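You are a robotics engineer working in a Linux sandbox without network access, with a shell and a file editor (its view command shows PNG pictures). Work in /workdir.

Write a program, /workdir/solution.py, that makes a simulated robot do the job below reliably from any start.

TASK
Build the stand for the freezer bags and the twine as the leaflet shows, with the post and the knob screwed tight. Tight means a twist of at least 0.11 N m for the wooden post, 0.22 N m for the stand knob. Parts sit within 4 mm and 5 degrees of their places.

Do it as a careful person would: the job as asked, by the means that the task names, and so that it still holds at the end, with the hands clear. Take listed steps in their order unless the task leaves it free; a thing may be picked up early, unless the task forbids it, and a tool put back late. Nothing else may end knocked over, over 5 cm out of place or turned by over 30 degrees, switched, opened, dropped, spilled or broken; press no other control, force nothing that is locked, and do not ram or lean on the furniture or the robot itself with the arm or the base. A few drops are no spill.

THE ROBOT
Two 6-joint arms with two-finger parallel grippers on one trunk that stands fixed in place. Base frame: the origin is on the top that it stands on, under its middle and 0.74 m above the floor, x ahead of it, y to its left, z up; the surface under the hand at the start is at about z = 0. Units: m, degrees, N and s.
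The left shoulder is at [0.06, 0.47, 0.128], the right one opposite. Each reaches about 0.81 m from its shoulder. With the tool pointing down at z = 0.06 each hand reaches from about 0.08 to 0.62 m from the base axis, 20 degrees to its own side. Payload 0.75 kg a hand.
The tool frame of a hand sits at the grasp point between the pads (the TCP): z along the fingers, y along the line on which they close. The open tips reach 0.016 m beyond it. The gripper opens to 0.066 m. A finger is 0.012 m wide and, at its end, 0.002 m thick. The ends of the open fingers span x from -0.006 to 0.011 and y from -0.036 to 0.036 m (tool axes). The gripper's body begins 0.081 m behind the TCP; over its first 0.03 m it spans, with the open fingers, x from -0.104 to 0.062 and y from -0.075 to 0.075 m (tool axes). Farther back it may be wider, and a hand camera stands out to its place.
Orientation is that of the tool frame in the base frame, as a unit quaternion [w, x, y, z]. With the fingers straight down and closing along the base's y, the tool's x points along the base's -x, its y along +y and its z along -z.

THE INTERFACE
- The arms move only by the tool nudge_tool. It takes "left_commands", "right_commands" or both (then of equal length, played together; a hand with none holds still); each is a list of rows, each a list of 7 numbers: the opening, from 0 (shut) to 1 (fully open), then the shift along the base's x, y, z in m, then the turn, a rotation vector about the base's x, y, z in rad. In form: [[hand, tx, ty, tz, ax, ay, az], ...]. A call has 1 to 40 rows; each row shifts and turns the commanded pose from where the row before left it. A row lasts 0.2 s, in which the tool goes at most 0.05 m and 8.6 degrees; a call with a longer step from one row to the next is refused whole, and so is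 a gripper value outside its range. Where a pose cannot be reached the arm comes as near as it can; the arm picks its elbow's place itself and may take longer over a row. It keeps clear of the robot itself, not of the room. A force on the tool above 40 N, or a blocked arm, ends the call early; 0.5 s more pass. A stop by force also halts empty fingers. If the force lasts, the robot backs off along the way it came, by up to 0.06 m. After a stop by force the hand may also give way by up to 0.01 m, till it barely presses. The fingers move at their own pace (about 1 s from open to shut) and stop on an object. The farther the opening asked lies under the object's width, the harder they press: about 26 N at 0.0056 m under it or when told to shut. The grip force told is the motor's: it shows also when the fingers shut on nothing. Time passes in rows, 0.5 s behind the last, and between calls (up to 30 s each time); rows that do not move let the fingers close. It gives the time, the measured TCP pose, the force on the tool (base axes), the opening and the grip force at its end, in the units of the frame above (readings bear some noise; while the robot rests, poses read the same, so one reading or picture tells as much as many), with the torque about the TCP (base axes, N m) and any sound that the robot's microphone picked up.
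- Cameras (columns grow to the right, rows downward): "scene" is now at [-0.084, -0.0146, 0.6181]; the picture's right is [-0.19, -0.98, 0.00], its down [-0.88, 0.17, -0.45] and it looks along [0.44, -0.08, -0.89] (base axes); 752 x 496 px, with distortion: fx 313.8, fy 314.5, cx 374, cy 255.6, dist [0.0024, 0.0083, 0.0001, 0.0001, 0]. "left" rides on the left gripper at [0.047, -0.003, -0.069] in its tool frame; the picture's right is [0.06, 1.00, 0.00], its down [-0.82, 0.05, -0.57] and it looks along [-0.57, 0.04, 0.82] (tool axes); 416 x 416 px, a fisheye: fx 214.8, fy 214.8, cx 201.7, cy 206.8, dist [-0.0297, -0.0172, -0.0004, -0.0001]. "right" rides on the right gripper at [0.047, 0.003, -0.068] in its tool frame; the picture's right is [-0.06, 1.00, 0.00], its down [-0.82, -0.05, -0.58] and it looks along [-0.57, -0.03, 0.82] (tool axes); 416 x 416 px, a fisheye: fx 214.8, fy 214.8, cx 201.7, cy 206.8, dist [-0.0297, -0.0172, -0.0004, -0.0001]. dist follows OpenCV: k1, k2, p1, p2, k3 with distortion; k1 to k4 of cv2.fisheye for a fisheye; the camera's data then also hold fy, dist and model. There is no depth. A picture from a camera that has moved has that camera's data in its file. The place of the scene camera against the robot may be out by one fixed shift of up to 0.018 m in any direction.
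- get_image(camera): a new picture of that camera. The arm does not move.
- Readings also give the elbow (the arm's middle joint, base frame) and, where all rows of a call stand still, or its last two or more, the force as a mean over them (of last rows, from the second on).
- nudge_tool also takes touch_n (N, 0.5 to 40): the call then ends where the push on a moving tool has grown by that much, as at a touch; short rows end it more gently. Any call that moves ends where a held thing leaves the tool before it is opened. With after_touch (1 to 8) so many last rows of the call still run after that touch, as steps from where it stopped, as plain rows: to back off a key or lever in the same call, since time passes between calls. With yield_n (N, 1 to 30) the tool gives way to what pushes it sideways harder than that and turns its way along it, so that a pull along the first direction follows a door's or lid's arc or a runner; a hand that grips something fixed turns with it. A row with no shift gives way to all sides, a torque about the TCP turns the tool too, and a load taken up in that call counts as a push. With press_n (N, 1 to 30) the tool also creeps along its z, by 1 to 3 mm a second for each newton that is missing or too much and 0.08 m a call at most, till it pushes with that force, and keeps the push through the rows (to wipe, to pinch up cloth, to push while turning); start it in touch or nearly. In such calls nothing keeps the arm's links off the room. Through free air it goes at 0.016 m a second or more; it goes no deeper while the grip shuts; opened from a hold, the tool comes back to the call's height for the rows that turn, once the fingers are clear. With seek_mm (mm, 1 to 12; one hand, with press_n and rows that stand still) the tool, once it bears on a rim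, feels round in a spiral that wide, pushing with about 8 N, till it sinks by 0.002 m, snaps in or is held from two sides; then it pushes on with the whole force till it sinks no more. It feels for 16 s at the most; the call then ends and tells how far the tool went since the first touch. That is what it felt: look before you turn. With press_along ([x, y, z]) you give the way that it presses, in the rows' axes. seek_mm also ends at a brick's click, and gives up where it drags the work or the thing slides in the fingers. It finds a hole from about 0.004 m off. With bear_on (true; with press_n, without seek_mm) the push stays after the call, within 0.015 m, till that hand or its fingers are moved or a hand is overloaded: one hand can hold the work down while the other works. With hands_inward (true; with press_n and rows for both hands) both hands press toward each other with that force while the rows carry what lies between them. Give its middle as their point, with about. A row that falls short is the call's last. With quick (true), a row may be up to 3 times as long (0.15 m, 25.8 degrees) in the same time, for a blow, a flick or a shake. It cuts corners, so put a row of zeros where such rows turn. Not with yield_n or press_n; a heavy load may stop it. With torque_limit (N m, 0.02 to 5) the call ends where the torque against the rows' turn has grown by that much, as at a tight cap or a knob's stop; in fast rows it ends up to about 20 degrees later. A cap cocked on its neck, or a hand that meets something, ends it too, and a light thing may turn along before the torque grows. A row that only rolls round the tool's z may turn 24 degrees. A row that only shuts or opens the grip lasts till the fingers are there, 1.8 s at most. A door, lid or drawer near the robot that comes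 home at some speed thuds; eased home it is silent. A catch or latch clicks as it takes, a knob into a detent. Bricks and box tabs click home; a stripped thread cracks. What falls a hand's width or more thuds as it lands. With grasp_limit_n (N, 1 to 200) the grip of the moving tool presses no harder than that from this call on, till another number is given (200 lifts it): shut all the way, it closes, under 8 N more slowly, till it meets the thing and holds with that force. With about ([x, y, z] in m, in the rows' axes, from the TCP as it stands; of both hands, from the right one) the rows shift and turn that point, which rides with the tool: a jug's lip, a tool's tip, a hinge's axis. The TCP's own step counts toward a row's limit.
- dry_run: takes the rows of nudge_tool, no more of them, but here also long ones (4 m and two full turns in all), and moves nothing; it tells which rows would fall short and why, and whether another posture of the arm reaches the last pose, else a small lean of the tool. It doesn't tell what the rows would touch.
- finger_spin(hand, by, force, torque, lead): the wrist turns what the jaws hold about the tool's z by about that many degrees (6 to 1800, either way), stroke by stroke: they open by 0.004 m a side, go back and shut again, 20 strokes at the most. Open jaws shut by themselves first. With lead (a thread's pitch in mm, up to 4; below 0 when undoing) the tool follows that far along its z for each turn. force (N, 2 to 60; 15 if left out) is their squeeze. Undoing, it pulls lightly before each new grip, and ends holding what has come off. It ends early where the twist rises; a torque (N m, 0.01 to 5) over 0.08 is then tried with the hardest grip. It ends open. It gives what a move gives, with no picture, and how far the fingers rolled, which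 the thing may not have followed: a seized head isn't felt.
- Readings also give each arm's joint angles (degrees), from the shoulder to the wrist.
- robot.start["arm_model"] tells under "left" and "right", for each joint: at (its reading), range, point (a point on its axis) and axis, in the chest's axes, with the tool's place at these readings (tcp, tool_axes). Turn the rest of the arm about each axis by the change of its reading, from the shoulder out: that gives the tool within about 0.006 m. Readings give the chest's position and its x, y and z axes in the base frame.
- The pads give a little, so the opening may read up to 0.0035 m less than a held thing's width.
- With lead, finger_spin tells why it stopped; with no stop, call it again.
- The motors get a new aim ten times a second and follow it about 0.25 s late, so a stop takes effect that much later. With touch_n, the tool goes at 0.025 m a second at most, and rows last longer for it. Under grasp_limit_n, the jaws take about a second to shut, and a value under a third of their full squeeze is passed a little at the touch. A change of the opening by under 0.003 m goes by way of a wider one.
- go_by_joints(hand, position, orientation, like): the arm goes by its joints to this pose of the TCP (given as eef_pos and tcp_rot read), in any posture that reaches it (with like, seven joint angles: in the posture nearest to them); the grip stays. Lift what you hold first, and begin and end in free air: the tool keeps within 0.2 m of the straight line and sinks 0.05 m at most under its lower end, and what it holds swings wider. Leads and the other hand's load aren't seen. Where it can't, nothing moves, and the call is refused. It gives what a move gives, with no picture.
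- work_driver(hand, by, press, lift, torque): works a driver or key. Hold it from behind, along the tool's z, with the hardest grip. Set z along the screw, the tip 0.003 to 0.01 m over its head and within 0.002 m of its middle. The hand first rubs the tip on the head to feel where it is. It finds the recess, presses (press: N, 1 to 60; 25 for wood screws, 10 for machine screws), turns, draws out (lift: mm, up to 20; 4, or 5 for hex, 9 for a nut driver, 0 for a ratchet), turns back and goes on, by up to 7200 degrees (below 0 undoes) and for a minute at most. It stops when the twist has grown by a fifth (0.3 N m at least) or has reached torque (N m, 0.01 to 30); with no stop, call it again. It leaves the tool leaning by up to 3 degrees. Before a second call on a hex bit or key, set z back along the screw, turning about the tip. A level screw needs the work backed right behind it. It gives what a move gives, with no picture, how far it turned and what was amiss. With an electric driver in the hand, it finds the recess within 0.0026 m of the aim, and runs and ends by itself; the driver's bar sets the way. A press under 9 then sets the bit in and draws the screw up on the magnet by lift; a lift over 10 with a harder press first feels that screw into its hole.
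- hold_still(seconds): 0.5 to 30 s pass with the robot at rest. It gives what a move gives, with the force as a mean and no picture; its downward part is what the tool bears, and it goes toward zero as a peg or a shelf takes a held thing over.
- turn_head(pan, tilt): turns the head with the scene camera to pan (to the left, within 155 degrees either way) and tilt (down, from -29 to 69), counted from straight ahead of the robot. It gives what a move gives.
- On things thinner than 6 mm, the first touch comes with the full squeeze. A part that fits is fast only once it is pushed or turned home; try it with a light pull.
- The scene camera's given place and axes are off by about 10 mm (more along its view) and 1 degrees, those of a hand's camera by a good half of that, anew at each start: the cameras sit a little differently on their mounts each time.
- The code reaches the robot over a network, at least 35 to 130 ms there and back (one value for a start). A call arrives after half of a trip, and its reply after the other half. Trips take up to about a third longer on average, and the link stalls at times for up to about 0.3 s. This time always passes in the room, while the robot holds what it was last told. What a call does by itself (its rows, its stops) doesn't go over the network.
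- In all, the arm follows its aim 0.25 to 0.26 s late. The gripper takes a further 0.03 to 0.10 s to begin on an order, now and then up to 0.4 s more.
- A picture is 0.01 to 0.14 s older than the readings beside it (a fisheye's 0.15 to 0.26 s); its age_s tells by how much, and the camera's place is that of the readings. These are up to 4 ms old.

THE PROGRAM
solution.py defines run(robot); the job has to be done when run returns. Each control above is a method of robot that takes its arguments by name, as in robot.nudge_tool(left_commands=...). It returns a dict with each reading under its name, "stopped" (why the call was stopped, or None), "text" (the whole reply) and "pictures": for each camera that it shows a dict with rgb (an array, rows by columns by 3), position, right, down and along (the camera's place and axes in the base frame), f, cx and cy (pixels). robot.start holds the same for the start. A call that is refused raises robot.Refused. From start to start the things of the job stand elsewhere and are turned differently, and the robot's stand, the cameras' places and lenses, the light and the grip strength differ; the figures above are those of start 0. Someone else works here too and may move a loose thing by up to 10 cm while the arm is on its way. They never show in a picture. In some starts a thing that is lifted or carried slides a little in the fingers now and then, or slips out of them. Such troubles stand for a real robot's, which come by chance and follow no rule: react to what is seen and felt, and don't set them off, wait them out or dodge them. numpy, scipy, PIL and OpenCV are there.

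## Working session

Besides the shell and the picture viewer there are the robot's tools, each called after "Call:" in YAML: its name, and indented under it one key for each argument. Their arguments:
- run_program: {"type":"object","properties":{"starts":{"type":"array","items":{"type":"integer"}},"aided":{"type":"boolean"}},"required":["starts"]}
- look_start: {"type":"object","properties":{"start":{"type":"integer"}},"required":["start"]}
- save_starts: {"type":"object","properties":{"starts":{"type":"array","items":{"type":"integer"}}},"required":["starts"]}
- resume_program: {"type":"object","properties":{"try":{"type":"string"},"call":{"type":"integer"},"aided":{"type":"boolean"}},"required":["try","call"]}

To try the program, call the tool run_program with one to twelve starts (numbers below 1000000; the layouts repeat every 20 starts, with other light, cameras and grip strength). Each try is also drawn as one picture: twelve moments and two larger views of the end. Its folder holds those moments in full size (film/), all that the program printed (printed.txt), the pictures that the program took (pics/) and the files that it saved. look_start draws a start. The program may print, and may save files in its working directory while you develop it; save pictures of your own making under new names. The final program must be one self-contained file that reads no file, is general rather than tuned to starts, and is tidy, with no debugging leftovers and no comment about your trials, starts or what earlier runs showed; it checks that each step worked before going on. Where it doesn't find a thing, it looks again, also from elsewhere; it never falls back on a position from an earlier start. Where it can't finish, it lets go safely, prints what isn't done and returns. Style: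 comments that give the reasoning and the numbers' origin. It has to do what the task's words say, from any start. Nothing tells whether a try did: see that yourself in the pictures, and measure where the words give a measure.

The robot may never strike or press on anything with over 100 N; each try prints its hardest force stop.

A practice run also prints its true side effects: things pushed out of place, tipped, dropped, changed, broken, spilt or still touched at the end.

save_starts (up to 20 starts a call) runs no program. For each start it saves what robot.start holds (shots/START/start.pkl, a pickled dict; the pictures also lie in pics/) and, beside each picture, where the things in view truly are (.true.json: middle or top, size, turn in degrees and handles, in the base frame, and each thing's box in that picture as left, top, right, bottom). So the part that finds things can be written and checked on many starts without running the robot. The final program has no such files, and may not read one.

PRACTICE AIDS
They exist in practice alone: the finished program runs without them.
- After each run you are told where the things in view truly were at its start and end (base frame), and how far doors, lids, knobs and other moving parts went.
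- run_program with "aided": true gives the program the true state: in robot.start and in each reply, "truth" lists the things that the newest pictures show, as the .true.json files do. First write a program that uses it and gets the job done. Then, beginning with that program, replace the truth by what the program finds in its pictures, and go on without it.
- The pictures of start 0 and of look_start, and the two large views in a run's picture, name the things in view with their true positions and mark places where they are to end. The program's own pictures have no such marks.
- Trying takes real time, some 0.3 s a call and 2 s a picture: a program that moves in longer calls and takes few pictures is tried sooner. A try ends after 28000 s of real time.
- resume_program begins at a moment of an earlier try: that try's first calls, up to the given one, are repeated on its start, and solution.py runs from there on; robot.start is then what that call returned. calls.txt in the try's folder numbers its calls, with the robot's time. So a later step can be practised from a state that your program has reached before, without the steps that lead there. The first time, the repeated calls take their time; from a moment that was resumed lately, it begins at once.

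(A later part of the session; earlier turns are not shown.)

```bash
cd /workdir; cat src/50_robot* src/60_plan*
```

```text
# ---------------------------------------------------------------- the robot


class Link:
    """The robot's controls, and its newest readings."""

    def __init__(self, robot):
        self.robot, self.reading = robot, robot.start

    def call(self, control, **arguments):
        try:
            reply = getattr(self.robot, control)(**arguments)
        except self.robot.Refused as refusal:
            raise Trouble(f"the robot refused {control}: {refusal}") from refusal
        if "left_eef_pos" in reply:
            self.reading = reply
        return reply

    def picture(self, camera):
        # A picture is up to 0.26 s old, so the camera has to have been at rest for that long.
        self.call("hold_still", seconds=0.5)
        return View(self.call("get_image", camera=camera)["pictures"][camera])


class Arm:
    """One arm. Its poses are true ones: the readings, corrected by what its camera has shown."""

    # The motors' readings are off by an angle at each joint (most at the wrist) and a shift.
    SPREAD = np.r_[np.array([1, 0.5, 0.3, 3, 1.8, 1.8]) * DEG, 0.006, 0.004, 0.003]

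    def __init__(self, link, side):
        self.link, self.side = link, side
        self.mount = MOUNTS[side]
        self.error = np.zeros(9)
        self.trim = np.eye(4)  # what the last sight of the base showed beyond that error
        self.command = self.read
        self.opening = min(self.width, FULL_OPENING)
        # The part in the hand, and its pose in the tool frame: as last seen, and as it was taken.
        self.load = self.grip = self.taken = None

    @property
    def read(self):
        quaternion = np.roll(self.link.reading[self.side + "_tcp_rot"], -1)
        return pose(self.link.reading[self.side + "_eef_pos"], Rotation.from_quat(quaternion).as_matrix())

    @property
    def angles(self):
        return joints(self.side, self.read)

    @property
    def width(self):
        return self.link.reading[self.side + "_grip_width"]

    @property
    def twist(self):
        """The torque with which the tool turns what it holds clockwise."""
        return -np.dot(self.link.reading[self.side + "_wrist_torque"], self.read[:3, 2])

    @property
    def tool(self):
        return self.frames(self.angles)[-1] @ self.trim

    def frames(self, q):
        return shifted(np.array(chain(self.side, q + self.error[:6])), self.error[6:])

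    def motors(self, tool):
        """The joint readings at which the tool truly has this pose."""
        return joints(self.side, shifted(tool @ inv(self.trim), -self.error[6:])) - self.error[:6]

    def bearing(self, point):
        return heading(point - SHOULDERS[self.side])

    def balls(self, q, width, loaded=True, links=(2,)):
        """Spheres that cover the hand, its load and the forearm (link 2) at joint readings q."""
        frames, finger = self.frames(q), FINGER_BALLS + [0, width / 2, 0, 0]
        sets = [(frames[5], np.vstack([finger, finger * [1, -1, 1, 1], HAND_BALLS]))]
        sets += [(frames[index], LINK_BALLS) for index in links]
        if loaded and self.load:
            sets.append((frames[5] @ self.grip, self.load.shape.balls()))
        return (np.concatenate([apply(T, rows[:, :3]) for T, rows in sets], -2),
                np.concatenate([rows[:, 3] for _, rows in sets]))

    def sensitivity(self, pivot):
        """How the camera's pose, as a step about the pivot, changes with the error."""
        frames = self.frames(self.angles)
        axes, points = np.einsum("nij,nj->ni", frames[:, :3, :3], JOINT_AXES), frames[:, :3, 3]
        return np.block([[np.cross(axes, pivot - points).T, np.eye(3)], [axes.T, np.zeros((3, 3))]])

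    def look(self):
        view = self.link.picture(self.side)
        view.pose = self.tool @ self.mount
        Fingers(self.width).hide(view, self.tool)
        return view

    def play(self, commands):
        """Runs commanded poses as rows."""
        for start in range(0, len(commands), 40):
            rows, last = [], self.command
            for command in commands[start:start + 40]:
                rows.append([self.opening / FULL_OPENING, *gap(last, command, last[:3, 3]).tolist()])
                last = command
            reply = self.link.call("nudge_tool", **{self.side + "_commands": rows})
            stopped = reply["stopped"] or "".join(key for key in reply if "out of reach" in key)
            self.command = last
            if stopped:
                self.anchor()
                raise Trouble(f"the {self.side} arm stopped: {stopped}")

    def anchor(self):
        """Sets the command outright. Rows only change it, and after a stop it is known but roughly."""
        self.command = shifted(self.read, Z * 0.006)  # the tool hangs about that far under it
        self.link.call("go_by_joints", hand=self.side, position=self.command[:3, 3].tolist(),
                       orientation=list(self.link.reading[self.side + "_tcp_rot"]))

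    def slack(self, q):
        """How far each joint's command has to lead for it to turn backward, and forward.

        As measured in slow moves: shoulder and elbow are lifted against a friction that grows
        with the hand's overhang, and come down almost by themselves."""
        places = self.frames(q)[:, :3, 3]
        overhangs = norm((places[4:].mean(0) - places[1:3]) * FLAT)
        return (-np.r_[0.1, [3.6, 2.9] * overhangs, 0.1, 0.15, 0.1] * DEG,
                np.r_[0.1, -0.7 * overhangs, 0.1, 0.15, 0.1] * DEG)

    def drive(self, q, pace):
        """Takes all joints' commands evenly to q, by at most pace (m) and 7.5 degrees a row."""
        ends = joints(self.side, self.command), q
        way = forward(self.side, np.linspace(*ends, 11))
        steps = np.array([gap(a, b, a[:3, 3]) for a, b in zip(way, way[1:])])
        count = int(10 * max(norm(steps[:, :3]).max() / pace, norm(steps[:, 3:]).max() / (7.5 * DEG))) + 1
        self.play(forward(self.side, np.linspace(*ends, count + 1)[1:]))

    def swing_to(self, q):
        """A long move through free air, to the joint readings q."""
        self.drive(q + np.where(q < self.angles, *self.slack(q)), 0.025)

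    def creep(self, step, pivot):
        """A short move (see moved). A joint that has to turn about gets its whole lead at once."""
        q, goal = self.angles, self.motors(moved(self.tool, step, pivot))
        lead, (backward, onward) = joints(self.side, self.command) - q, self.slack(q)
        self.drive(goal + np.where(goal < q, np.minimum(lead, backward), np.maximum(lead, onward)), 0.007)

    def relax(self):
        """Takes off whatever the tool pushes with."""
        self.drive(self.angles + np.mean(self.slack(self.angles), 0), 0.007)

    def settle(self, tool, point=(0, 0, 0), within=0.001):
        """Edges sideways till a point of the tool frame is right over or under where it has to go."""
        tool = shifted(tool, Z * (apply(self.tool, point) - apply(tool, point)))
        for _ in range(8):
            pivot = apply(self.tool, point)
            step = gap(self.tool, tool, pivot)
            if norm(step[:2]) < within and norm(step[3:]) < 0.4 * DEG + 4 * within:
                break
            self.creep(0.8 * step, pivot)

    def glide(self, tool, point=(0, 0, 0)):
        """Goes straight up or down to a pose, steering a point of the tool frame.

        Friction shows as up to 5 N on the way down, so 8 N mean that something bears the tool.
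        Then, or if the tool does not follow, the push is taken off and the result is False."""
        way = np.sign(apply(tool, point)[2] - apply(self.tool, point)[2])
        gone = behind = borne = 0
        while behind < 0.015 and borne < 8:
            pivot = apply(self.tool, point)
            step = gap(self.tool, tool, pivot)
            left = way * step[2]
            if left < 0.001:
                return True
            # Short strides at the start, and at the end of a way down.
            stride = min(np.clip(gone / 2 if way > 0 else min(gone, left / 2), 0.003, 0.012), max(left, 0.002))
            self.creep(np.r_[0.7 * step[:2], way * stride, 0.7 * step[3:]], pivot)
            went = way * (apply(self.tool, point)[2] - pivot[2])
            gone, behind = gone + went, 0 if went > 0.5 * stride else behind + min(stride - went, stride)
            borne = self.link.reading[self.side + "_force"][2] if way < 0 else 0
        self.relax()
        return False

    def roll_to(self, angle, pace=20 * DEG):
        """Rolls the wrist alone, to a reading of its joint."""
        change = angle - joints(self.side, self.command)[5]
        self.play(self.command @ spin(Z, np.linspace(0, change, int(abs(change) / pace) + 2)[1:]))

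    def jaws(self, opening):
        if abs(opening - self.opening) > 0.001:
            self.opening = float(opening)
            self.play([self.command] * 3)


class Head:
    """The scene camera. Its error is a shift, and a turn about its own axes."""

    SPREAD = np.r_[[0.013] * 3, [1 * DEG] * 3]

    def __init__(self, link):
        self.link = link
        self.error = np.zeros(6)
        self.read = self.mount = self.trim = np.eye(4)
        self.first_views = {}

    @property
    def tool(self):
        return shifted(self.read @ pose(axes=rot(self.error[3:])), self.error[:3])

    def sensitivity(self, pivot):
        axes = self.read[:3, :3]
        return np.block([[np.eye(3), np.cross(axes.T, pivot - self.read[:3, 3]).T], [np.zeros((3, 3)), axes]])

    def look(self, pan, arms):
        # Tilted by 66 degrees it shows the table from the leaflet to behind the shoulders.
        if norm(np.subtract(self.link.reading["head pan, tilt"], [pan, 66])) > 1:
            self.link.call("turn_head", pan=pan, tilt=66)
        view = self.link.picture("scene")
        self.read = view.pose
        view.pose, view.earlier = self.tool, self.first_views.setdefault(pan, view)
        view.cover(TRUNK.rows)
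        for arm in arms:
            view.cover(np.column_stack(arm.balls(arm.angles, arm.width, links=(1, 2))))
        return view


class Bearings:
    """A Kalman filter over the stand's place and the errors of all three cameras.

    The base is large, sharp-edged and level, so each sight of it says where a camera truly is."""

    def __init__(self, stand, cameras):
        self.stand = stand
        self.covariance = np.diag(np.concatenate([np.zeros(3)] + [c.SPREAD for c in cameras]) ** 2)
        ends = 3 + np.cumsum([len(c.SPREAD) for c in cameras])
        self.slots = {c: slice(end - len(c.SPREAD), end) for c, end in zip(cameras, ends)}

    def sight(self, camera, view, screens, drifts=(0.0003, 0.015)):
        """Takes in a view of the stand and corrects the view's pose. False if it isn't there.

        The stand is loose; it is allowed the first of the drifts (m) that explains the view."""
        trim, camera.trim = camera.trim, np.eye(4)
        view.pose = camera.tool @ camera.mount
        pivot = self.stand.foot.copy()
        H = np.zeros((6, len(self.covariance)))
        H[[0, 1, 5], [0, 1, 2]] = 1
        H[:, self.slots[camera]] = -camera.sensitivity(pivot)
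        # What the error model leaves over: 0.7 mm and 0.25 degrees at the tool.
        lever = np.eye(6)
        lever[:3, 3:] = np.cross(np.eye(3), pivot - camera.tool[:3, 3]).T
        jitter = lever @ doubt(0.0007, 0.25 * DEG) @ lever.T
        for drift in drifts:
            covariance = self.covariance.copy()
            covariance[:3, :3] += np.diag([drift, drift, 2 * drift / MARBLE.length]) ** 2
            expected = H @ covariance @ H.T + jitter
            fit = search(view, self.stand.shape, self.stand.pose, expected, screens)
            noise = inv(fit.information + 1e-3 * fit.prior)
            measured, weight = noise @ (fit.information + fit.prior) @ fit.step, inv(expected + noise)
            # A corner of the stand confirms its place; to move it takes more. 28 is the chi-square
            # that six degrees of freedom pass once in 10000.
            if (fit.count > max(0.65 * fit.visible, 22) and measured @ weight @ measured < 28 if drift < 0.001
                    else fit.count > 35 and fit.support > 0.6):
                break
        else:
            camera.trim = trim
            view.pose = camera.tool @ camera.mount
            return False
        gain = covariance @ H.T @ weight
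        change, self.covariance = gain @ measured, covariance - gain @ H @ covariance
        self.stand.pose = moved(self.stand.pose, H[:, :3] @ change[:3], pivot)
        for other, slot in self.slots.items():
            other.error += change[slot]
        camera.trim = inv(camera.tool) @ self.stand.pose @ inv(fit.pose) @ view.pose @ inv(camera.mount)
        view.pose = camera.tool @ camera.mount
        return True


# ---------------------------------------------------------------- keeping clear

# A part waits this far over the stud, socket or rod that it is to go onto.
HOVER = 0.016
# About how far the hand goes when a joint turns by one radian.
LEVERS = np.array([0.5, 0.5, 0.4, 0.2, 0.25, 0.1])


def grasps(part, T):
    """Tool poses in a part's frame that close across it as it rests at T, and a cost for each.

    Drawn back, the fingertips stay off what the part rests on. A fallen part is held near its
    middle, lest it swing in the fingers, and from whatever side is free."""
    if T[2, 2] < 0.9:
        holds, backs, leans = [part.middle[2], 1.3 * part.middle[2]], [0, 0.005, 0.01], np.arange(-12, 12) * 15 * DEG
    elif part.tall:
        holds, backs, leans = part.holds, [0], [0, 0.3, 0.55, 0.8, 1.05]
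    else:
        holds, backs, leans = part.holds, [0.009, 0.012], [0, 0.3, 0.55, 0.8, 1.05, -0.3, -0.55, -0.8]
    choices = grid(range(len(holds)), range(len(backs)), leans)
    poses = [pose(Z * holds[int(hold)], aimed(0, lean, 0)) @ pose(-Z * backs[int(back)])
             for hold, back, lean in choices]
    return np.array(poses), choices[:, 0] + 3 * choices[:, 1]


def squeezed(part, grip):
    """A part's pose in the tool frame once the pads have pushed it into their middle and square to them."""
    across = unit(Y - grip[1, 2] * grip[:3, 2]) if isinstance(part.shape, Round) else grip[:3, 1] * np.sign(grip[1, 1])
    grip = turned(grip, swing(across, Y), 0 * Z)
    return shifted(grip, -Y * grip[1, 3])


def rise_over(part, T, tools):
    """How far the open hand has to go up from a grasp till its tips are well over the part."""
    balls = part.shape.balls()
    return np.max(apply(T, balls[:, :3])[:, 2] + balls[:, 3]) + FINGERTIP + 0.014 - tools[..., 2, 3]


def rise_out(part):
    """How far a part is lifted from where it stood: off the stand, out of the rack, or over a tray's rim."""
    return part.seat.entry + HOVER if part.on_stand else 0.06 if part.shape in (POST, ROD) else 0.04


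def strain(base, spare=0.0):
    """By how much the base, at each of these poses, is too far off for easy work.

    Upright on the knob, a hand reaches 0.51 m from its shoulder, and one of the two has to.
    Leaned only so far that its camera still shows the socket, it brings a rod 0.63 m."""
    places = apply(base, np.outer([0, -SOCKET_X, SOCKET_X], X))
    reaches = norm((places[..., None, :] - list(SHOULDERS.values())) * FLAT) - spare
    return 5 * np.maximum(reaches[..., 0, :].min(-1) - 0.495, 0) + np.maximum(reaches.max((-1, -2)) - 0.615, 0)


class Planner:
    """Finds poses and paths for one arm that keep clear of the things on the table."""

    def __init__(self, arm, world):
        self.arm, self.world = arm, world

    def room(self, q, width, loaded=True):
        """The clearance of each of the arm's spheres at joint readings q."""
        centres, radii = self.arm.balls(q, width, loaded)
        return self.world.distance(centres) - radii

    def costs(self, tools, rises, opening, target=None):
        """How awkward it is to come straight down to each tool pose; infinite where it can't be done."""
        heights = np.broadcast_to(rises, tools.shape[:-2])[..., None] * np.linspace(0, 1, 5)
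        q = self.arm.motors(shifted(tools[..., None, :, :], heights[..., None] * Z))
        ease = np.minimum(q - JOINT_LOW, JOINT_HIGH - q).min((-1, -2))
        able = (ease > 0) & (np.abs(np.diff(q, axis=-2)).max((-1, -2)) < 30 * DEG) & (tools[..., 2, 2] < 0.1)
        q = q[able][:, ::2]
        centres, radii = self.arm.balls(q, opening, loaded=False)
        room = np.minimum(self.world.distance(centres), target.distance(centres) if target else 1).min(-2) - radii
        # Each close pass counts, and so do nearness to a joint's limit and a twisted wrist. The
        # steep terms keep a margin, since a part never sits in the fingers quite as planned.
        least, ease = room.min(-1), ease[able]
        cost = (np.exp(-room / 0.005).sum(-1) + 2 * np.exp(-ease / (8 * DEG)) + np.abs(q[:, 0, [3, 5]]) @ [0.5, 0.1]
                + 8 * np.exp(-least / 0.0015) + 12 * np.exp(-ease / (2 * DEG)))
        result = np.full(able.shape, np.inf)
        result[able] = np.where(least > -0.001, cost, np.inf)
        return result

    def handle(self, part, T, holds, lift, watched=None):
        """For each grasp, the least cost of the hand at the part in pose T, and its tool pose.

        The camera should have a clear view of the watched point."""
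        tools = T @ part.twins @ holds[:, None]
        cost = self.costs(tools, np.maximum(lift, rise_over(part, T, tools)), part.opening, Thing(part.shape, T))
        if watched is not None:
            rays = np.linspace((tools @ self.arm.mount)[..., :3, 3] + Z * lift, watched, 12)[:-2]
            cost += 4 * np.clip(1 - self.world.distance(rays).min(0) / 0.015, 0, 1.5)
        best = np.arange(len(holds)), cost.argmin(1)
        return cost[best], tools[best]

    def seating(self, part, holds):
        """The same for the part on the stand.

        Fingers straight along a part guide it best; leaned, the hand reaches further and higher.
        Leaned backward, or too far for a rod, its camera would not see the foot."""
        goal, entry, rod = self.world.goal(part), part.seat.entry, part.shape is ROD
        cost, tools = self.handle(part, goal, holds, entry + HOVER, apply(goal, Z * entry) if rod else None)
        leans = np.arctan2(-holds[:, 2, 0], -holds[:, 2, 2])
        blind = (leans < (-0.2 if part.tall else -1.4)) | (leans > (1.25 if rod else 1.7))
        return np.where(blind, np.inf, cost + 5 * leans**2), tools

    def parking(self, part, holds):
        """The same for the part on a free patch of the table: on its foot if that can be, but a rod on its side."""
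        places = grid(np.arange(0.05, 0.46, 0.02), np.arange(-0.5, 0.51, 0.02), [0.01])
        off_reach = np.abs(norm((places - SHOULDERS[self.arm.side]) * FLAT) - 0.33)
        place = places[np.argmax(np.minimum(self.world.crowding(places, part), 0.12) - 0.5 * off_reach)] * FLAT
        standing, lying = part.rests[0], spin(Z, np.arange(0, 360, 60) * DEG)[:, None] @ np.reshape(part.rests[1:], (-1, 4, 4))
        rests = shifted(np.array([standing, *lying.reshape(-1, 4, 4)]), place)
        costs, tools = map(np.array, zip(*[self.handle(part, T, holds, 0.04) for T in rests]))
        costs[0] += 30 if part.shape is ROD else -30
        best = costs.argmin(0), np.arange(len(holds))
        return costs[best], tools[best]

    def route(self, tool):
        """Joint readings that lead to a tool pose by straight pieces in joint space.

        The shortest path through random postures is tested, and what is blocked struck out,
        till one is clear. The clearance asked for tapers off toward ends that have less."""
        ends, width = np.array([self.arm.angles, self.arm.motors(tool)]), self.arm.width
        at_ends = self.room(ends, width).min(-1)

        def clear(a, b, clearance):
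            q = np.linspace(a, b, int(np.abs(b - a) @ LEVERS / 0.012) + 2)
            needed = np.min(at_ends - 0.003 + 0.1 * norm((q[:, None] - ends) * LEVERS), 1)
            return np.all(self.room(q, width).min(-1) > np.minimum(needed, clearance))

        random = np.random.default_rng(0)
        # On its way the hand strays by up to 12 mm, and things are known to about 10 mm.
        for clearance, count in ((0.035, 150), (0.02, 400), (0.01, 400)):
            nodes = ends[0] + np.clip(random.uniform(-0.3, 1.3, (count, 1)), 0, 1) * (ends[1] - ends[0])
            # Mostly raised at the shoulder, with the wrist keeping the hand's lean.
            change = random.uniform([-0.5, -1, -0.6, 0, -0.3, -0.5], [0.5, 0.1, 0.8, 0, 0.3, 0.5], (count, 6))
            change[:, 4] -= change[:, 1] + change[:, 2]
            nodes = np.clip(nodes + random.uniform(0.1, 1, (count, 1)) * change, JOINT_LOW, JOINT_HIGH)
            nodes = np.vstack([ends, nodes[self.room(nodes, width).min(-1) > clearance]])
            lengths = norm((nodes[:, None] - nodes) * LEVERS) + 0.03
            for _ in range(300):
                onward = dijkstra(lengths, indices=1, return_predecessors=True)[1]
                path = [0]
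                while onward[path[-1]] >= 0:
                    path.append(onward[path[-1]])
                blocked = [(a, b) for a, b in zip(path, path[1:]) if not clear(nodes[a], nodes[b], clearance)]
                if not blocked:
                    break
                for a, b in blocked:
                    lengths[a, b] = lengths[b, a] = 0
            if path[-1] == 1 and not blocked:
                return nodes[path[1:]]
        raise Trouble(f"no clear way for the {self.arm.side} arm")
```

```bash
cd /workdir; sed -n 1,250p src/70_skills*
```

```text
# ---------------------------------------------------------------- one hand's work

# The wrist rolls this far to either side in a stroke; further on its motor nears the forearm.
STROKE = 145 * DEG
PITCH = 0.00125  # of the studs' M8 thread


class Worker:
    """Takes, seats and screws parts with one arm, checking each move with that hand's camera."""

    def __init__(self, arm, world, bearings):
        self.arm, self.world, self.bearings = arm, world, bearings
        self.planner = Planner(arm, world)
        # Out of the scene camera's way and of the other arm's, and above all parts.
        self.home = pose([0.28, np.sign(SHOULDERS[arm.side][1]) * 0.42, 0.28], DOWN)
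        self.random = np.random.default_rng(0)
        self.way_out = None  # while the hand is down among things: the height at which it is free

    def rise(self, height):
        """Straight up. A load is steered by its foot, which would jam in the rack otherwise."""
        arm = self.arm
        tool, point = shifted(arm.tool, Z * height), arm.grip[:3, 3] if arm.load else 0 * Z
        if not any(arm.glide(tool, point) for _ in range(3)):
            raise Trouble(f"the {arm.side} hand is caught")

    def leave(self):
        height, self.way_out = self.way_out, None
        if height is not None and height > self.arm.tool[2, 3]:
            self.rise(height - self.arm.tool[2, 3])

    def travel(self, tool):
        self.leave()
        self.arm.trim = np.eye(4)
        for q in self.planner.route(tool):
            self.arm.swing_to(q)

    def wake(self):
        """Takes the hand home, over all parts since none is known yet, and finds its camera's place on it."""
        arm = self.arm
        arm.anchor()
        # The shoulder alone raises it, which works at any reach.
        lift = max((self.home - arm.tool)[2, 3], 0) / norm(arm.tool[:3, 3] - SHOULDERS[arm.side])
        arm.swing_to(arm.angles - [0, lift, 0, 0, 0, 0])
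        self.withdraw()
        arm.jaws(FULL_OPENING)
        # Of two pictures, the one that shows the fingers more clearly counts.
        views = View(arm.link.robot.start["pictures"][arm.side]), arm.link.picture(arm.side)
        arm.mount = max((find_mount(view, arm.side, arm.width) for view in views), key=first)[1]

    def withdraw(self):
        if norm(gap(self.arm.tool, self.home, self.home[:3, 3]) * [1, 1, 1, 0.2, 0.2, 0.2]) > 0.03:
            self.travel(self.home)
            self.arm.anchor()

    def look_out(self, inward):
        """A view from high over the table, with the arm turned inward by an angle."""
        shoulder = SHOULDERS[self.arm.side]
        bearing = -np.sign(shoulder[1]) * inward
        self.arm.jaws(FULL_OPENING)
        self.travel(pose(shoulder * FLAT + rot(Z * bearing) @ [0.34, 0, 0.27], aimed(bearing, -0.2, 0)))
        view = self.arm.look()
        self.withdraw()
        return view

    def calibrate(self):
        """Looks at the base with the wrist rolled three ways, which tells the joints' errors apart."""
        arm, centre = self.arm, self.world.stand.foot
        outward = unit((centre - SHOULDERS[arm.side]) * FLAT)
        for height, roll in ((0.18, -90), (0.18, 90), (0.18, 0), (0.11, 0)):
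            back, up = grid(np.arange(0, 0.2, 0.02), np.arange(0, 0.1, 0.02)).T
            tools = pose(centre - np.outer(back, outward) + np.outer(height + up, Z),
                         aimed(arm.bearing(centre), 0, roll * DEG))
            # Not calibrated yet, the hand may be 3 cm from where it is read.
            cramped = self.planner.room(arm.motors(tools), arm.width).min(-1) < 0.04
            self.travel(tools[np.argmin(self.planner.costs(tools, 0.02, arm.width) + 20 * (back + up) + 9 * cramped)])
            self.sight(arm.look(), needed=True)

    def sight(self, view, needed=False):
        """Finds the stand in a view of this hand's camera, and tells whether it did."""
        arm = self.arm
        load = [Thing(arm.load.shape, arm.tool @ arm.grip)] if arm.load else []
        found = self.bearings.sight(arm, view, self.world.things(self.world.stand) + load)
        if needed and not found:
            raise Trouble("the base is not where it was")
        return found

    def spot(self, view, part, shifts, tilt=DEG):
        """Finds a part close to where it is thought to be, and tells whether it did."""
        turns = [tilt, tilt, 0 if part.upright(part.pose) else 3 * DEG]
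        fit = search(view, part.shape, part.pose, doubt(shifts, turns), self.world.things(part),
                     apply(part.pose, part.middle))
        if fit.support > 0.5:
            part.pose = fit.pose
        return fit.support > 0.5

    def holds(self, width):
        # The pads give, so the opening reads up to 3.5 mm less than the width.
        return width - 0.0045 < self.arm.width < width + 0.002

    def see_load(self, view):
        """Finds how the part sits in the fingers. Flat pads only let it slide and turn between them."""
        arm, part = self.arm, self.arm.load
        if not self.holds(part.shape.width):
            raise Trouble(f"the {part.name} has slipped")
        fits = []
        for T, slide in ((arm.tool @ arm.taken, 0.001), (arm.tool @ arm.grip, 0.008)):
            shape, covariance = part.shape, doubt([slide, 0.0005, slide], [0.01, 15 * slide, 0.01], arm.tool[:3, :3])
            if shape is ROD:
                shape, covariance = ROD_POINT, doubt([0.0007, 0.0007, slide], 0, T[:3, :3])
            fits.append(search(view, shape, T, covariance, pivot=arm.tool[:3, 3]))
        slid = fits[1].support > fits[0].support + 0.15
        fit = fits[int(slid)]
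        if fit.support < 0.4:
            raise Trouble(f"the {part.name} does not show in the fingers")
        arm.grip = inv(arm.tool) @ fit.pose
        if slid:
            arm.taken = arm.grip

    def see_foot(self, view):
        """Finds how a rod leans in the fingers, from what its foot hides of the socket under it."""
        arm = self.arm
        disc = grid(*[np.arange(-0.014, 0.0141, 0.0008)] * 2, [BASE_TOP - SOCKET_FLOOR])
        socket, disc = norm(disc[:, :2]) < 0.008, apply(self.world.goal(arm.load), disc)
        pixels = view.project(disc)
        if not np.all(view.shows(pixels[socket]) & in_sight(view.eye, disc[socket], [self.world.stand])):
            return
        blue = sample(view.rgb, pixels)[:, 2]
        # Brass and bore have about 20 % of the marble's blue, the rod 60 %.
        bare = np.clip((0.4 - blue[socket] / np.percentile(blue[~socket], 70)) / 0.15, -1, 1)
        tilts = grid(np.arange(-1.5, 1.6, 0.15), np.arange(-8, 8.1, 0.15), [0]) * DEG
        grips = pose(axes=Rotation.from_rotvec(tilts).as_matrix()) @ arm.grip
        # In each rod's own frame: how near each ray comes to the axis, above the foot.
        points, eye = apply(inv(arm.tool @ grips), disc[socket]), apply(inv(arm.tool @ grips), [view.eye])
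        rays = points - eye
        nearest = -np.sum(eye * rays * FLAT, -1) / norm(rays * FLAT) ** 2
        passes = norm((eye + rays * np.minimum(nearest, -eye[..., 2] / rays[..., 2])[..., None]) * FLAT)
        merit = np.mean(bare * np.clip((passes - ROD.radius) / 0.0005, -1, 1), 1)
        arm.grip = grips[np.argmax(merit - norm(tilts / DEG * [0.03, 0.01, 0]))]

    def reach(self, tool, part):
        """Lowers the open hand round a part. If the fingertips touch down a little early, they back off."""
        arm = self.arm
        arm.settle(tool, within=0.003)
        if not arm.glide(tool):
            if (arm.tool - tool)[2, 3] > 0.004:
                raise Trouble(f"the fingers met something at the {part.name}")
            self.rise(0.002)

    def locate(self, part):
        """Finds a part from above. For one in the rack, the rack's sharp edges are the surer guide."""
        view, tray = self.arm.look(), self.world.post_tray
        if not self.world.in_rack(part):
            return self.spot(view, part, [0.008, 0.008, 0.002])
        fit = search(view, tray.shape, tray.pose, doubt([0.008, 0.008, 0.002], np.array([0.5, 0.5, 2]) * DEG),
                     self.world.things(tray))
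        if fit.support < 0.5:
            return False
        tray.pose = fit.pose
        part.pose = shifted(part.pose, self.world.racked(part)[:3, 3] - part.foot)
        return self.spot(view, part, [0.0015, 0.0015, 0.001], 1.2 * DEG)

    def prise(self, ways):
        """Frees a jammed load by tipping it over the edge of its foot, to the first of the ways with room.

        A straight pull would lift the light tray; this way the foot pins it down. The side of the
        load is over the rim at 15 degrees, and lags the hand by 6 more."""
        arm, shape, T = self.arm, self.arm.load.shape, self.arm.tool @ self.arm.grip
        for way in ways:
            tools = np.array([turned(arm.tool, np.cross(Z, way) * angle * DEG, T[:3, 3] + way * shape.radius)
                              for angle in range(0, 30, 2)])
            upper = apply(tools[-1] @ arm.grip, along_axis(0.6, 0.8, 1) * shape.height)
            if self.world.crowding(upper).min() > shape.radius and self.planner.costs(tools, 0.04, arm.width).max() < 20:
                # Aimed 10 mm lower, the hand presses with about 12 N.
                sunk = shifted(tools, -along_axis(*np.minimum(0.004 * np.arange(len(tools)), 0.01)))
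                return arm.play([forward(arm.side, q + np.mean(arm.slack(q), 0)) for q in arm.motors(sunk)])

    def take(self, part, tool):
        """Picks a part up. It looks from above and again before closing, in case it was moved."""
        arm, grasp, lift = self.arm, inv(part.pose) @ tool, rise_out(part)
        arm.jaws(FULL_OPENING)
        self.travel(shifted(tool, Z * rise_over(part, part.pose, tool)))
        if not self.locate(part):
            raise part.lost()
        self.way_out = arm.tool[2, 3]
        arm.jaws(part.opening)
        self.reach(shifted(part.pose @ grasp, Z * 0.008), part)
        if not self.spot(arm.look(), part, [0.0015, 0.0015, 0.001], 0.5 * DEG):
            raise part.lost()
        self.reach(part.pose @ grasp, part)
        arm.settle(part.pose @ grasp)
        arm.grip = arm.taken = squeezed(part, inv(arm.tool) @ part.pose)
        ways, arm.load = self.world.unjamming(part), part
        part.forget()
        arm.jaws(0)
        if not self.holds(part.shape.width):
            raise Trouble(f"the fingers missed the {part.name}")
        self.prise(ways)
        self.way_out = arm.tool[2, 3] + lift
        self.leave()

    def let_go(self):
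        arm, part = self.arm, self.arm.load
        part.pose, arm.load = arm.tool @ arm.grip, None
        self.way_out = arm.tool[2, 3] + rise_over(part, part.pose, arm.tool)
        arm.jaws(part.opening)
        self.leave()

    def set_down(self):
        """Puts the load on the table, going down till that bears it."""
        arm, part = self.arm, self.arm.load
        (cost,), (tool,) = self.planner.parking(part, inv(arm.grip)[None])
        if cost == np.inf:
            raise Trouble(f"there is no place to set the {part.name} down")
        self.travel(shifted(tool, Z * 0.04))
        arm.glide(shifted(tool, -Z * 0.004), arm.grip[:3, 3])
        self.let_go()

    def aim(self):
        """The tool pose nearest to the present one that has the load at its goal."""
        arm, part = self.arm, self.arm.load
        goal = self.world.goal(part)
        turn = heading((inv(goal) @ arm.tool @ arm.grip)[:3, 0])
        return goal @ spin(Z, turn if part.upright(goal) else np.round(turn / np.pi) * np.pi) @ inv(arm.grip)

    def showing(self, view, tool, thing):
        """How much of a thing's outline would show from a tool pose, past the load and the fingers in view."""
        arm = self.arm
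        view.pose = tool @ arm.mount
        points = apply(thing.pose, thing.shape.outline(apply(inv(thing.pose), view.eye))[:, 0])
        screens = self.world.things(thing) + ([Thing(arm.load.shape, tool @ arm.grip)] if arm.load else [])
        return np.sum(in_sight(view.eye, points[view.shows(view.project(points))], screens))

    def approach(self):
        """Brings the load near its seat, to where the stand shows well and a slide on the way does no harm."""
        arm, part = self.arm, self.arm.load
        view = arm.look()
        self.see_load(view)
        (cost,), (tool,) = self.planner.seating(part, inv(arm.grip)[None])
        if cost == np.inf:
            self.set_down()
            raise Trouble(f"the {part.name} has to be gripped another way")
        asides, balls = grid(*[np.linspace(-0.09, 0.09, 5)] * 2, [0, 0.025]), part.shape.balls()
        tools = shifted(tool, asides + Z * (part.seat.entry + HOVER))
        room = self.world.distance(apply(shifted(tools, -0.025 * Z) @ arm.grip, balls[:, :3])) - balls[:, 3]
        costs = self.planner.costs(tools, 0.01, arm.width) + 30 * norm(asides) + 20 * (room.min(1) < 0.005)
        for k in np.flatnonzero(costs < np.inf):
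            costs[k] += 600 / (self.showing(view, tools[k], self.world.stand) + 1)
        self.travel(tools[costs.argmin()])
        view = arm.look()
        self.see_load(view)
```

```bash
cd /workdir; sed -n 251,500p src/70_skills*; cat src/80_job*
```

```text
        self.sight(view, needed=True)

    def line_up(self):
        """Holds the load over its seat, and looks again until that changes nothing."""
        arm, part = self.arm, self.arm.load
        for _ in range(5):
            tool, foot = shifted(self.aim(), Z * (part.seat.entry + HOVER)), arm.grip[:3, 3]
            arm.glide(shifted(arm.tool, Z * max(gap(arm.tool, tool, apply(arm.tool, foot))[2], 0)))
            arm.settle(tool, foot, 0.002)
            arm.glide(tool, foot)
            view = arm.look()
            self.see_load(view)
            self.sight(view)
            if part.shape is ROD:
                self.see_foot(view)
            if norm(gap(tool, self.aim(), apply(tool, foot))[:2]) < 0.0015:
                break

    def lower(self, height, aside=0 * X):
        """Takes the load down to a height over its goal and, unless it bears on something, centres it."""
        arm = self.arm
        tool, foot = shifted(self.aim(), aside + Z * height), arm.grip[:3, 3]
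        if arm.glide(tool, foot) and height > 0:
            arm.settle(tool, foot, 0.0006)

    def height_left(self):
        """How high the load is over its goal. It may have stayed behind and slid in the fingers."""
        arm, view = self.arm, self.arm.look()
        self.see_load(view)
        self.sight(view)
        return (arm.tool @ arm.grip - self.world.goal(arm.load))[2, 3]

    def seat(self):
        """Puts the load onto its stud, socket or rod, as far down as it goes by itself."""
        arm, part = self.arm, self.arm.load
        entry, loose = part.seat.entry, part.seat.play > 0.001
        self.approach()
        # Should it bear on the rim, it is tried again a little to each side.
        for count, aside in enumerate(np.vstack([0 * X, 0 * X, X, -X, Y, -Y]) * 0.0015):
            self.line_up()
            self.way_out = arm.tool[2, 3]
            self.lower(entry + 0.003, aside)
            # A threaded part goes down till it bears; let go of sooner, it would tip. One with
            # play on its rod stops short, to be centred anew after the long way down.
            self.lower(0.008 if loose else -0.003 if part.seat.thread else 0)
            if self.height_left() < (0.02 if loose else min(entry / 2, 0.006) + 0.0002 * count):
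                if loose:
                    self.lower(0.0025)
                part.on_stand = True
                return self.let_go()
            self.leave()
        raise Trouble(f"the {part.name} does not go down")

    def lookout(self, view, part, asides=np.zeros((1, 3))):
        """Tool poses, the asides apart, from which a part shows well, and the stand if it is on that."""
        arm, middle = self.arm, apply(part.pose, part.middle)
        draws = self.random.uniform([-0.7, -0.2, -2, 0, 0.09], [0.7, 0.8, 2, 0.05, 0.19], (100, 5))
        tools = np.array([shifted(pose(middle, aimed(arm.bearing(middle) + turn, lean, roll)) @ pose([-x, 0, -z]), asides)
                          for turn, lean, roll, x, z in draws])
        costs = self.planner.costs(tools, 0.01, arm.width).mean(1) + 20 * draws[:, 4]
        costs[self.planner.room(arm.motors(tools), arm.width).min((1, 2)) < 0.025] = np.inf
        for k in np.flatnonzero(costs < np.inf):
            for thing in [part, self.world.stand][:1 + part.on_stand]:
                costs[k] += 600 / (min(self.showing(view, tool, thing) for tool in tools[k]) + 1)
        if costs.min() == np.inf:
            raise Trouble(f"the {arm.side} hand can't get a look at the {part.name}")
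        return tools[costs.argmin()]

    def examine(self, part):
        """Finds from three places how a part rests that may have fallen: it can lean on things, either end up."""
        arm, views = self.arm, []
        arm.jaws(FULL_OPENING)
        for tool in self.lookout(arm.look(), part, arc(0 * Z, 0.03, 3)[:, 0]):
            self.travel(tool)
            views.append(arm.look())
        guesses = [part.pose]
        if part.shape is KNOB:
            # From afar it looks the same on any side.
            turns = [0 * X, *arc(0 * Z, 90 * DEG, 4, half=90 * DEG)[:, 0]]
            guesses = [pose(apply(part.pose, part.middle), rot(turn)) @ pose(-part.middle) for turn in turns]
        # The scene camera places it to about 12 mm, but less well along its length.
        shifts, screens = 0.012 + 0.12 * part.middle, self.world.things(part)
        fits = max((triangulate(2 * views, part.shape, T, doubt(shifts, 10 * DEG, T[:3, :3]), screens)[3:]
                    for guess in guesses for T in part.either_end(guess)),
                   key=lambda fits: sum(2 * fit.count - fit.visible for fit in fits))
        if np.mean([fit.support for fit in fits]) < 0.55:
            raise part.lost()
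        part.pose = fits[-1].pose
        part.on_stand = self.world.over_seat(part)

    def measure(self, view, part):
        """How far a part on the stand is from its seat, in the base's frame; None if the view doesn't tell."""
        part.pose = self.world.goal(part)
        if norm(part.foot - view.eye) > 0.35 or not self.sight(view):
            return None
        part.pose = self.world.goal(part)
        if not self.spot(view, part, [part.seat.play, part.seat.play, 0.002], 0.3 * DEG):
            return None
        return apply(inv(self.world.stand.pose @ part.seat.pose) @ part.pose, part.middle) - part.middle

    def inspect(self, part):
        """The same, from where the hand is or else from up to three other places; infinite if it isn't there."""
        for others in (3, 2, 1, 0):
            view = self.arm.look()
            if (offset := self.measure(view, part)) is not None:
                return offset
            if others:
                self.travel(self.lookout(view, part)[0])
        self.sight(view, needed=True)
        return np.full(3, np.inf)

    def screw_pose(self, part, T):
        """The tool upright on a part's axis, at the start of a stroke."""
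        hold = apply(T, Z * max(part.holds[0], FINGERTIP + 0.006))
        return pose(hold, aimed(self.arm.bearing(hold), 0, -STROKE))

    def draw_base(self, shift):
        """Slides the base along the table by its stud. At 1.4 kg it is too heavy to lift."""
        arm, stand = self.arm, self.world.stand
        goal = stand.foot + shift
        # The fingertips stay 4 mm over the marble.
        tools = pose(stand.foot + Z * (BASE_TOP + 0.008), [aimed(arm.bearing(goal), lean, 0) for lean in (0, 0.2, 0.4)])
        tools = tools @ pose(-Z * (FINGERTIP - 0.004))
        grasp = inv(stand.pose) @ tools[self.planner.costs(tools, 0.04, 0.03).argmin()]
        arm.jaws(0.03)
        self.travel(shifted(stand.pose @ grasp, Z * 0.04))
        self.sight(arm.look(), needed=True)
        self.way_out = arm.tool[2, 3]
        arm.glide(stand.pose @ grasp)
        arm.settle(stand.pose @ grasp)
        arm.jaws(0)
        if not self.holds(0.008):
            raise Trouble("the fingers missed the base's stud")
        offset = stand.foot - arm.tool[:3, 3]
        # The soft arm has to be led by some 30 mm before the base follows.
        for _ in range(int((norm(shift) + 0.05) / 0.008)):
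            left = (goal - offset - arm.tool[:3, 3]) * FLAT
            if left @ unit(shift) < 0.004:
                break
            arm.play([shifted(arm.command, share * unit(left)) for share in (0.004, 0.008)])
        arm.relax()
        stand.pose = shifted(stand.pose, (arm.tool[:3, 3] + offset - stand.foot) * FLAT)
        arm.jaws(0.03)
        self.way_out += 0.03
        self.leave()
        self.sight(arm.look(), needed=True)

    def screw(self, part):
        """Screws a part down, stroke by stroke, till it is tight.

        The stand tips under a few newtons at this height, so the hand is centred by eye for
        each stroke, and lifts off the part while it rolls back."""
        arm, goal, twists = self.arm, self.world.goal(part), []
        tool = self.screw_pose(part, goal)
        arm.jaws(part.opening)
        self.travel(shifted(tool, Z * rise_over(part, goal, tool)))
        self.way_out = arm.tool[2, 3]
        for _ in range(int(part.seat.thread / PITCH * np.pi / STROKE) + 4):
            if self.measure(arm.look(), part) is None:
                raise Trouble(f"the {part.name} does not show on the stand")
            tool = self.screw_pose(part, part.pose)
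            self.reach(tool, part)
            arm.settle(tool, within=0.0005)
            arm.relax()
            arm.jaws(0)
            if not self.holds(part.shape.width):
                raise Trouble(f"the fingers missed the {part.name}")
            tight = self.turn(part.seat, twists)
            arm.jaws(part.opening)
            if tight:
                return self.leave()
            self.rise(0.012)
            arm.roll_to(-STROKE)
        raise Trouble(f"the {part.name} does not get tight")

    def turn(self, seat, twists):
        """One stroke; True if the part is tight. twists gathers the readings since it has come home.

        The wrist's friction adds about a quarter and 0.03 N m to a reading, and noise as much
        again, so the aim is well over the torque asked for. Pads that slip short of that aim
        have done enough if they have passed the torque itself."""
        arm = self.arm
        angle = joints(arm.side, arm.command)[5]
        while angle < STROKE - DEG:
            # The twist rises by 0.08 N m a degree at the end, so the last turn goes in steps.
            free = 2 * np.pi * (seat.thread / PITCH - 0.8)
            step = min(4 * DEG if twists else max(free, 12 * DEG), STROKE - angle)
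            angle += step
            arm.roll_to(angle, 12 * DEG)
            seat.thread = max(seat.thread - PITCH * step / (2 * np.pi), 0)
            if arm.twist > 0.1:
                twists.append(arm.twist)
                if max(twists) > (1.5 * seat.torque + 0.08 if len(twists) < 15 else 1.25 * seat.torque + 0.03):
                    return True
        return False

# ---------------------------------------------------------------- the job

ATTEMPTS = 8  # at each step; a knob that has fallen on its head alone takes three


class Job:
    """Builds the stand, step by step as the leaflet shows."""

    def __init__(self, robot):
        self.link, self.world = Link(robot), World()
        self.head, self.arms = Head(self.link), [Arm(self.link, side) for side in SHOULDERS]
        self.bearings = Bearings(self.world.stand, [*self.arms, self.head])
        self.workers = [Worker(arm, self.world, self.bearings) for arm in self.arms]

    def views(self):
        """Further views of the table: with the head turned, and then with each hand."""
        for pan in (-55, 55, -115, 115):
            yield self.head.look(pan, self.arms)
        for inward in (55, 15, 95):
            for worker in self.workers:
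                yield worker.look_out(inward * DEG)

    def find_stand(self, view):
        world, stand = self.world, self.world.stand
        if stand.pose is not None and self.bearings.sight(self.head, view, world.things(stand)):
            return
        score, T = Finder(view, stand, world).find()
        if score < POSSIBLE:
            raise Trouble("the base is nowhere to be seen")
        stand.pose = T
        self.bearings.sight(self.head, view, world.things(stand), [0.03])

    def survey(self, wanted=None):
        """Looks over the table with both hands out of the way, and further if the wanted part is in doubt."""
        world, held = self.world, [arm.load for arm in self.arms]
        for worker in self.workers:
            worker.withdraw()
        view = self.head.look(0, self.arms)
        self.find_stand(view)
        for item in world.items[1:]:
            if item.on_stand:
                item.pose = world.goal(item)
            elif item not in held:
                best, views = Finder(view, item, world).find(), self.views()
                while item is wanted and best[0] < SURE and (other := next(views, None)):
                    best = max(best, Finder(other, item, world).find(), key=first)
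                if best[0] >= (POSSIBLE if item.pose is None else SURE):
                    item.pose = best[1]
                    item.on_stand = world.over_seat(item)
        if wanted and wanted.pose is None and wanted not in held:
            raise Trouble(f"the {wanted.name} is nowhere to be seen")

    def prepare(self):
        """Finds the base, and on it the errors of all cameras. What was seen with those errors is forgotten."""
        try:
            self.survey()
            for worker in self.workers:
                worker.calibrate()
                worker.withdraw()
        finally:
            for item in self.world.things(self.world.stand):
                item.pose = None

    def draw_near(self):
        """Slides the base to where the hands reach it well, if that gains 13 mm or more and there is room."""
        world, stand = self.world, self.world.stand
        self.survey()
        shifts = grid(*[np.linspace(-0.15, 0.15, 51)] * 2, [0])
        strains = strain(shifted(stand.pose, shifts))
        order = np.argsort(strains + 0.15 * norm(shifts))
        marble = apply(stand.pose, grid(np.linspace(-1, 1, 13) * MARBLE.length / 2,
                                        np.linspace(-1, 1, 7) * MARBLE.width / 2, [0.008]))
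        for shift in shifts[order[strains[order] < strain(stand.pose, 0.013)]]:
            way = marble + np.linspace(0, 1, 9)[:, None, None] * shift
            room = np.array([thing.distance(way).min(1) for thing in [TRUNK, *world.things(stand)]])
            if np.all(room >= np.minimum(room[:, :1], 0.018)):
                return self.nearest(stand).draw_base(shift)

    def choose_sides(self):
        """The base is the same end for end, so the roll and the spool each get the handier rod."""
        world, costs = self.world, []
        for _ in range(2):
            world.roll.seat, world.spool.seat = world.spool.seat, world.roll.seat
            costs.append(sum(min(self.plan(part)[0], 100) for part in (world.roll, world.spool)
                             if part.pose is not None))
        if costs[0] < costs[1]:
            world.roll.seat, world.spool.seat = world.spool.seat, world.roll.seat

    def plan(self, part, onward=Planner.seating):
        """The grasp that suits both a part's place and where it goes next: cost, worker, part's pose, tool pose."""
        poses, choices = [part.pose], []
        if part.shape in (ROLL, SPOOL):
            # They are the same end for end.
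            poses = [T for T in part.either_end(part.pose) if T[2, 2] > -0.5]
        for T in poses:
            holds, own = grasps(part, T)
            for worker in self.workers:
                cost, tools = worker.planner.handle(part, T, holds, rise_out(part))
                if (able := cost < np.inf).any():
                    cost[able] += own[able] + onward(worker.planner, part, holds[able])[0]
                choices.append((cost.min(), worker, T, tools[cost.argmin()]))
        return min(choices, key=first)

    def fetch(self, part):
        """Takes a part in a grasp that can seat it, or else in one that can turn it over. Gives the worker."""
        if part.misses or part.pose[2, 2] < 0.9:
            self.alone(self.nearest(part)).examine(part)
        if part is self.world.roll and not part.on_stand:
            self.choose_sides()
        for onward in (Planner.seating, Planner.parking):
            cost, worker, part.pose, tool = self.plan(part, onward)
            if cost < np.inf:
                self.alone(worker).take(part, tool)
                return worker
        part.forget()
        raise Trouble(f"no hand can get hold of the {part.name}")

    def nearest(self, item):
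        return min(self.workers, key=lambda worker: norm(item.foot - SHOULDERS[worker.arm.side]))

    def alone(self, worker):
        """Gets the other arm out of a worker's way."""
        for other in self.workers:
            if other is not worker:
                other.withdraw()
        return worker

    def fit(self, part):
        """Puts a part in its place. One that seemed amiss gets a second look before it is taken off again."""

        def sits(worker):
            # 4 mm are allowed, and a view is good to about 1 mm across and 2 mm in height.
            return norm((worker.inspect(part) - Z * part.seat.thread) * [1, 1, 0.5]) < 0.0032

        self.survey(part)
        if part.on_stand and sits(self.nearest(part)):
            return
        worker = next((worker for worker in self.workers if worker.arm.load is part), None) or self.fetch(part)
        worker.seat()
        if not sits(worker):
            raise Trouble(f"the {part.name} does not sit right")

    def tighten(self, part):
        worker = self.alone(self.nearest(part))
        worker.screw(part)
        if norm(worker.inspect(part)) > 0.0035:
            raise Trouble(f"the {part.name} is not right down")

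    def add(self, part):
        self.fit(part)
        if part.seat.torque:
            self.tighten(part)
        self.world.attach(part)

    def attempt(self, step, *arguments):
        """Does a step, and starts it over after a trouble. Every second time, a held part is set down first."""
        for count in range(1, ATTEMPTS + 1):
            try:
                self.recover(empty_handed=count % 2 == 1)
                return step(*arguments)
            except Trouble as trouble:
                if count == ATTEMPTS:
                    raise
                print("Trying again, since", trouble)

    def recover(self, empty_handed):
        """Brings both hands up into free air, shut on nothing but a part that they carry."""
        for worker in self.workers:
            arm = worker.arm
            if arm.load and not worker.holds(arm.load.shape.width):
                arm.load = None
            if not arm.load and arm.opening == 0:
                arm.jaws(min(arm.width + 0.014, FULL_OPENING))
            worker.leave()
            if arm.load and empty_handed:
                worker.set_down()

    def build(self):
        for worker in self.workers:
            self.attempt(worker.wake)
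        self.attempt(self.prepare)
        self.attempt(self.draw_near)
        for part in self.world.parts:
            self.attempt(self.add, part)

    def stand_back(self):
        for worker in self.workers:
            worker.withdraw()


def run(robot):
    job = Job(robot)
    for stage in (job.build, lambda: job.attempt(job.stand_back)):
        try:
            stage()
        except Trouble as trouble:
            print("Given up, since", trouble)
    missing = [part.name for part in job.world.parts if part in job.world.items]
    print("Not fitted: " + ", ".join(missing) if missing else "The stand is built.")
```

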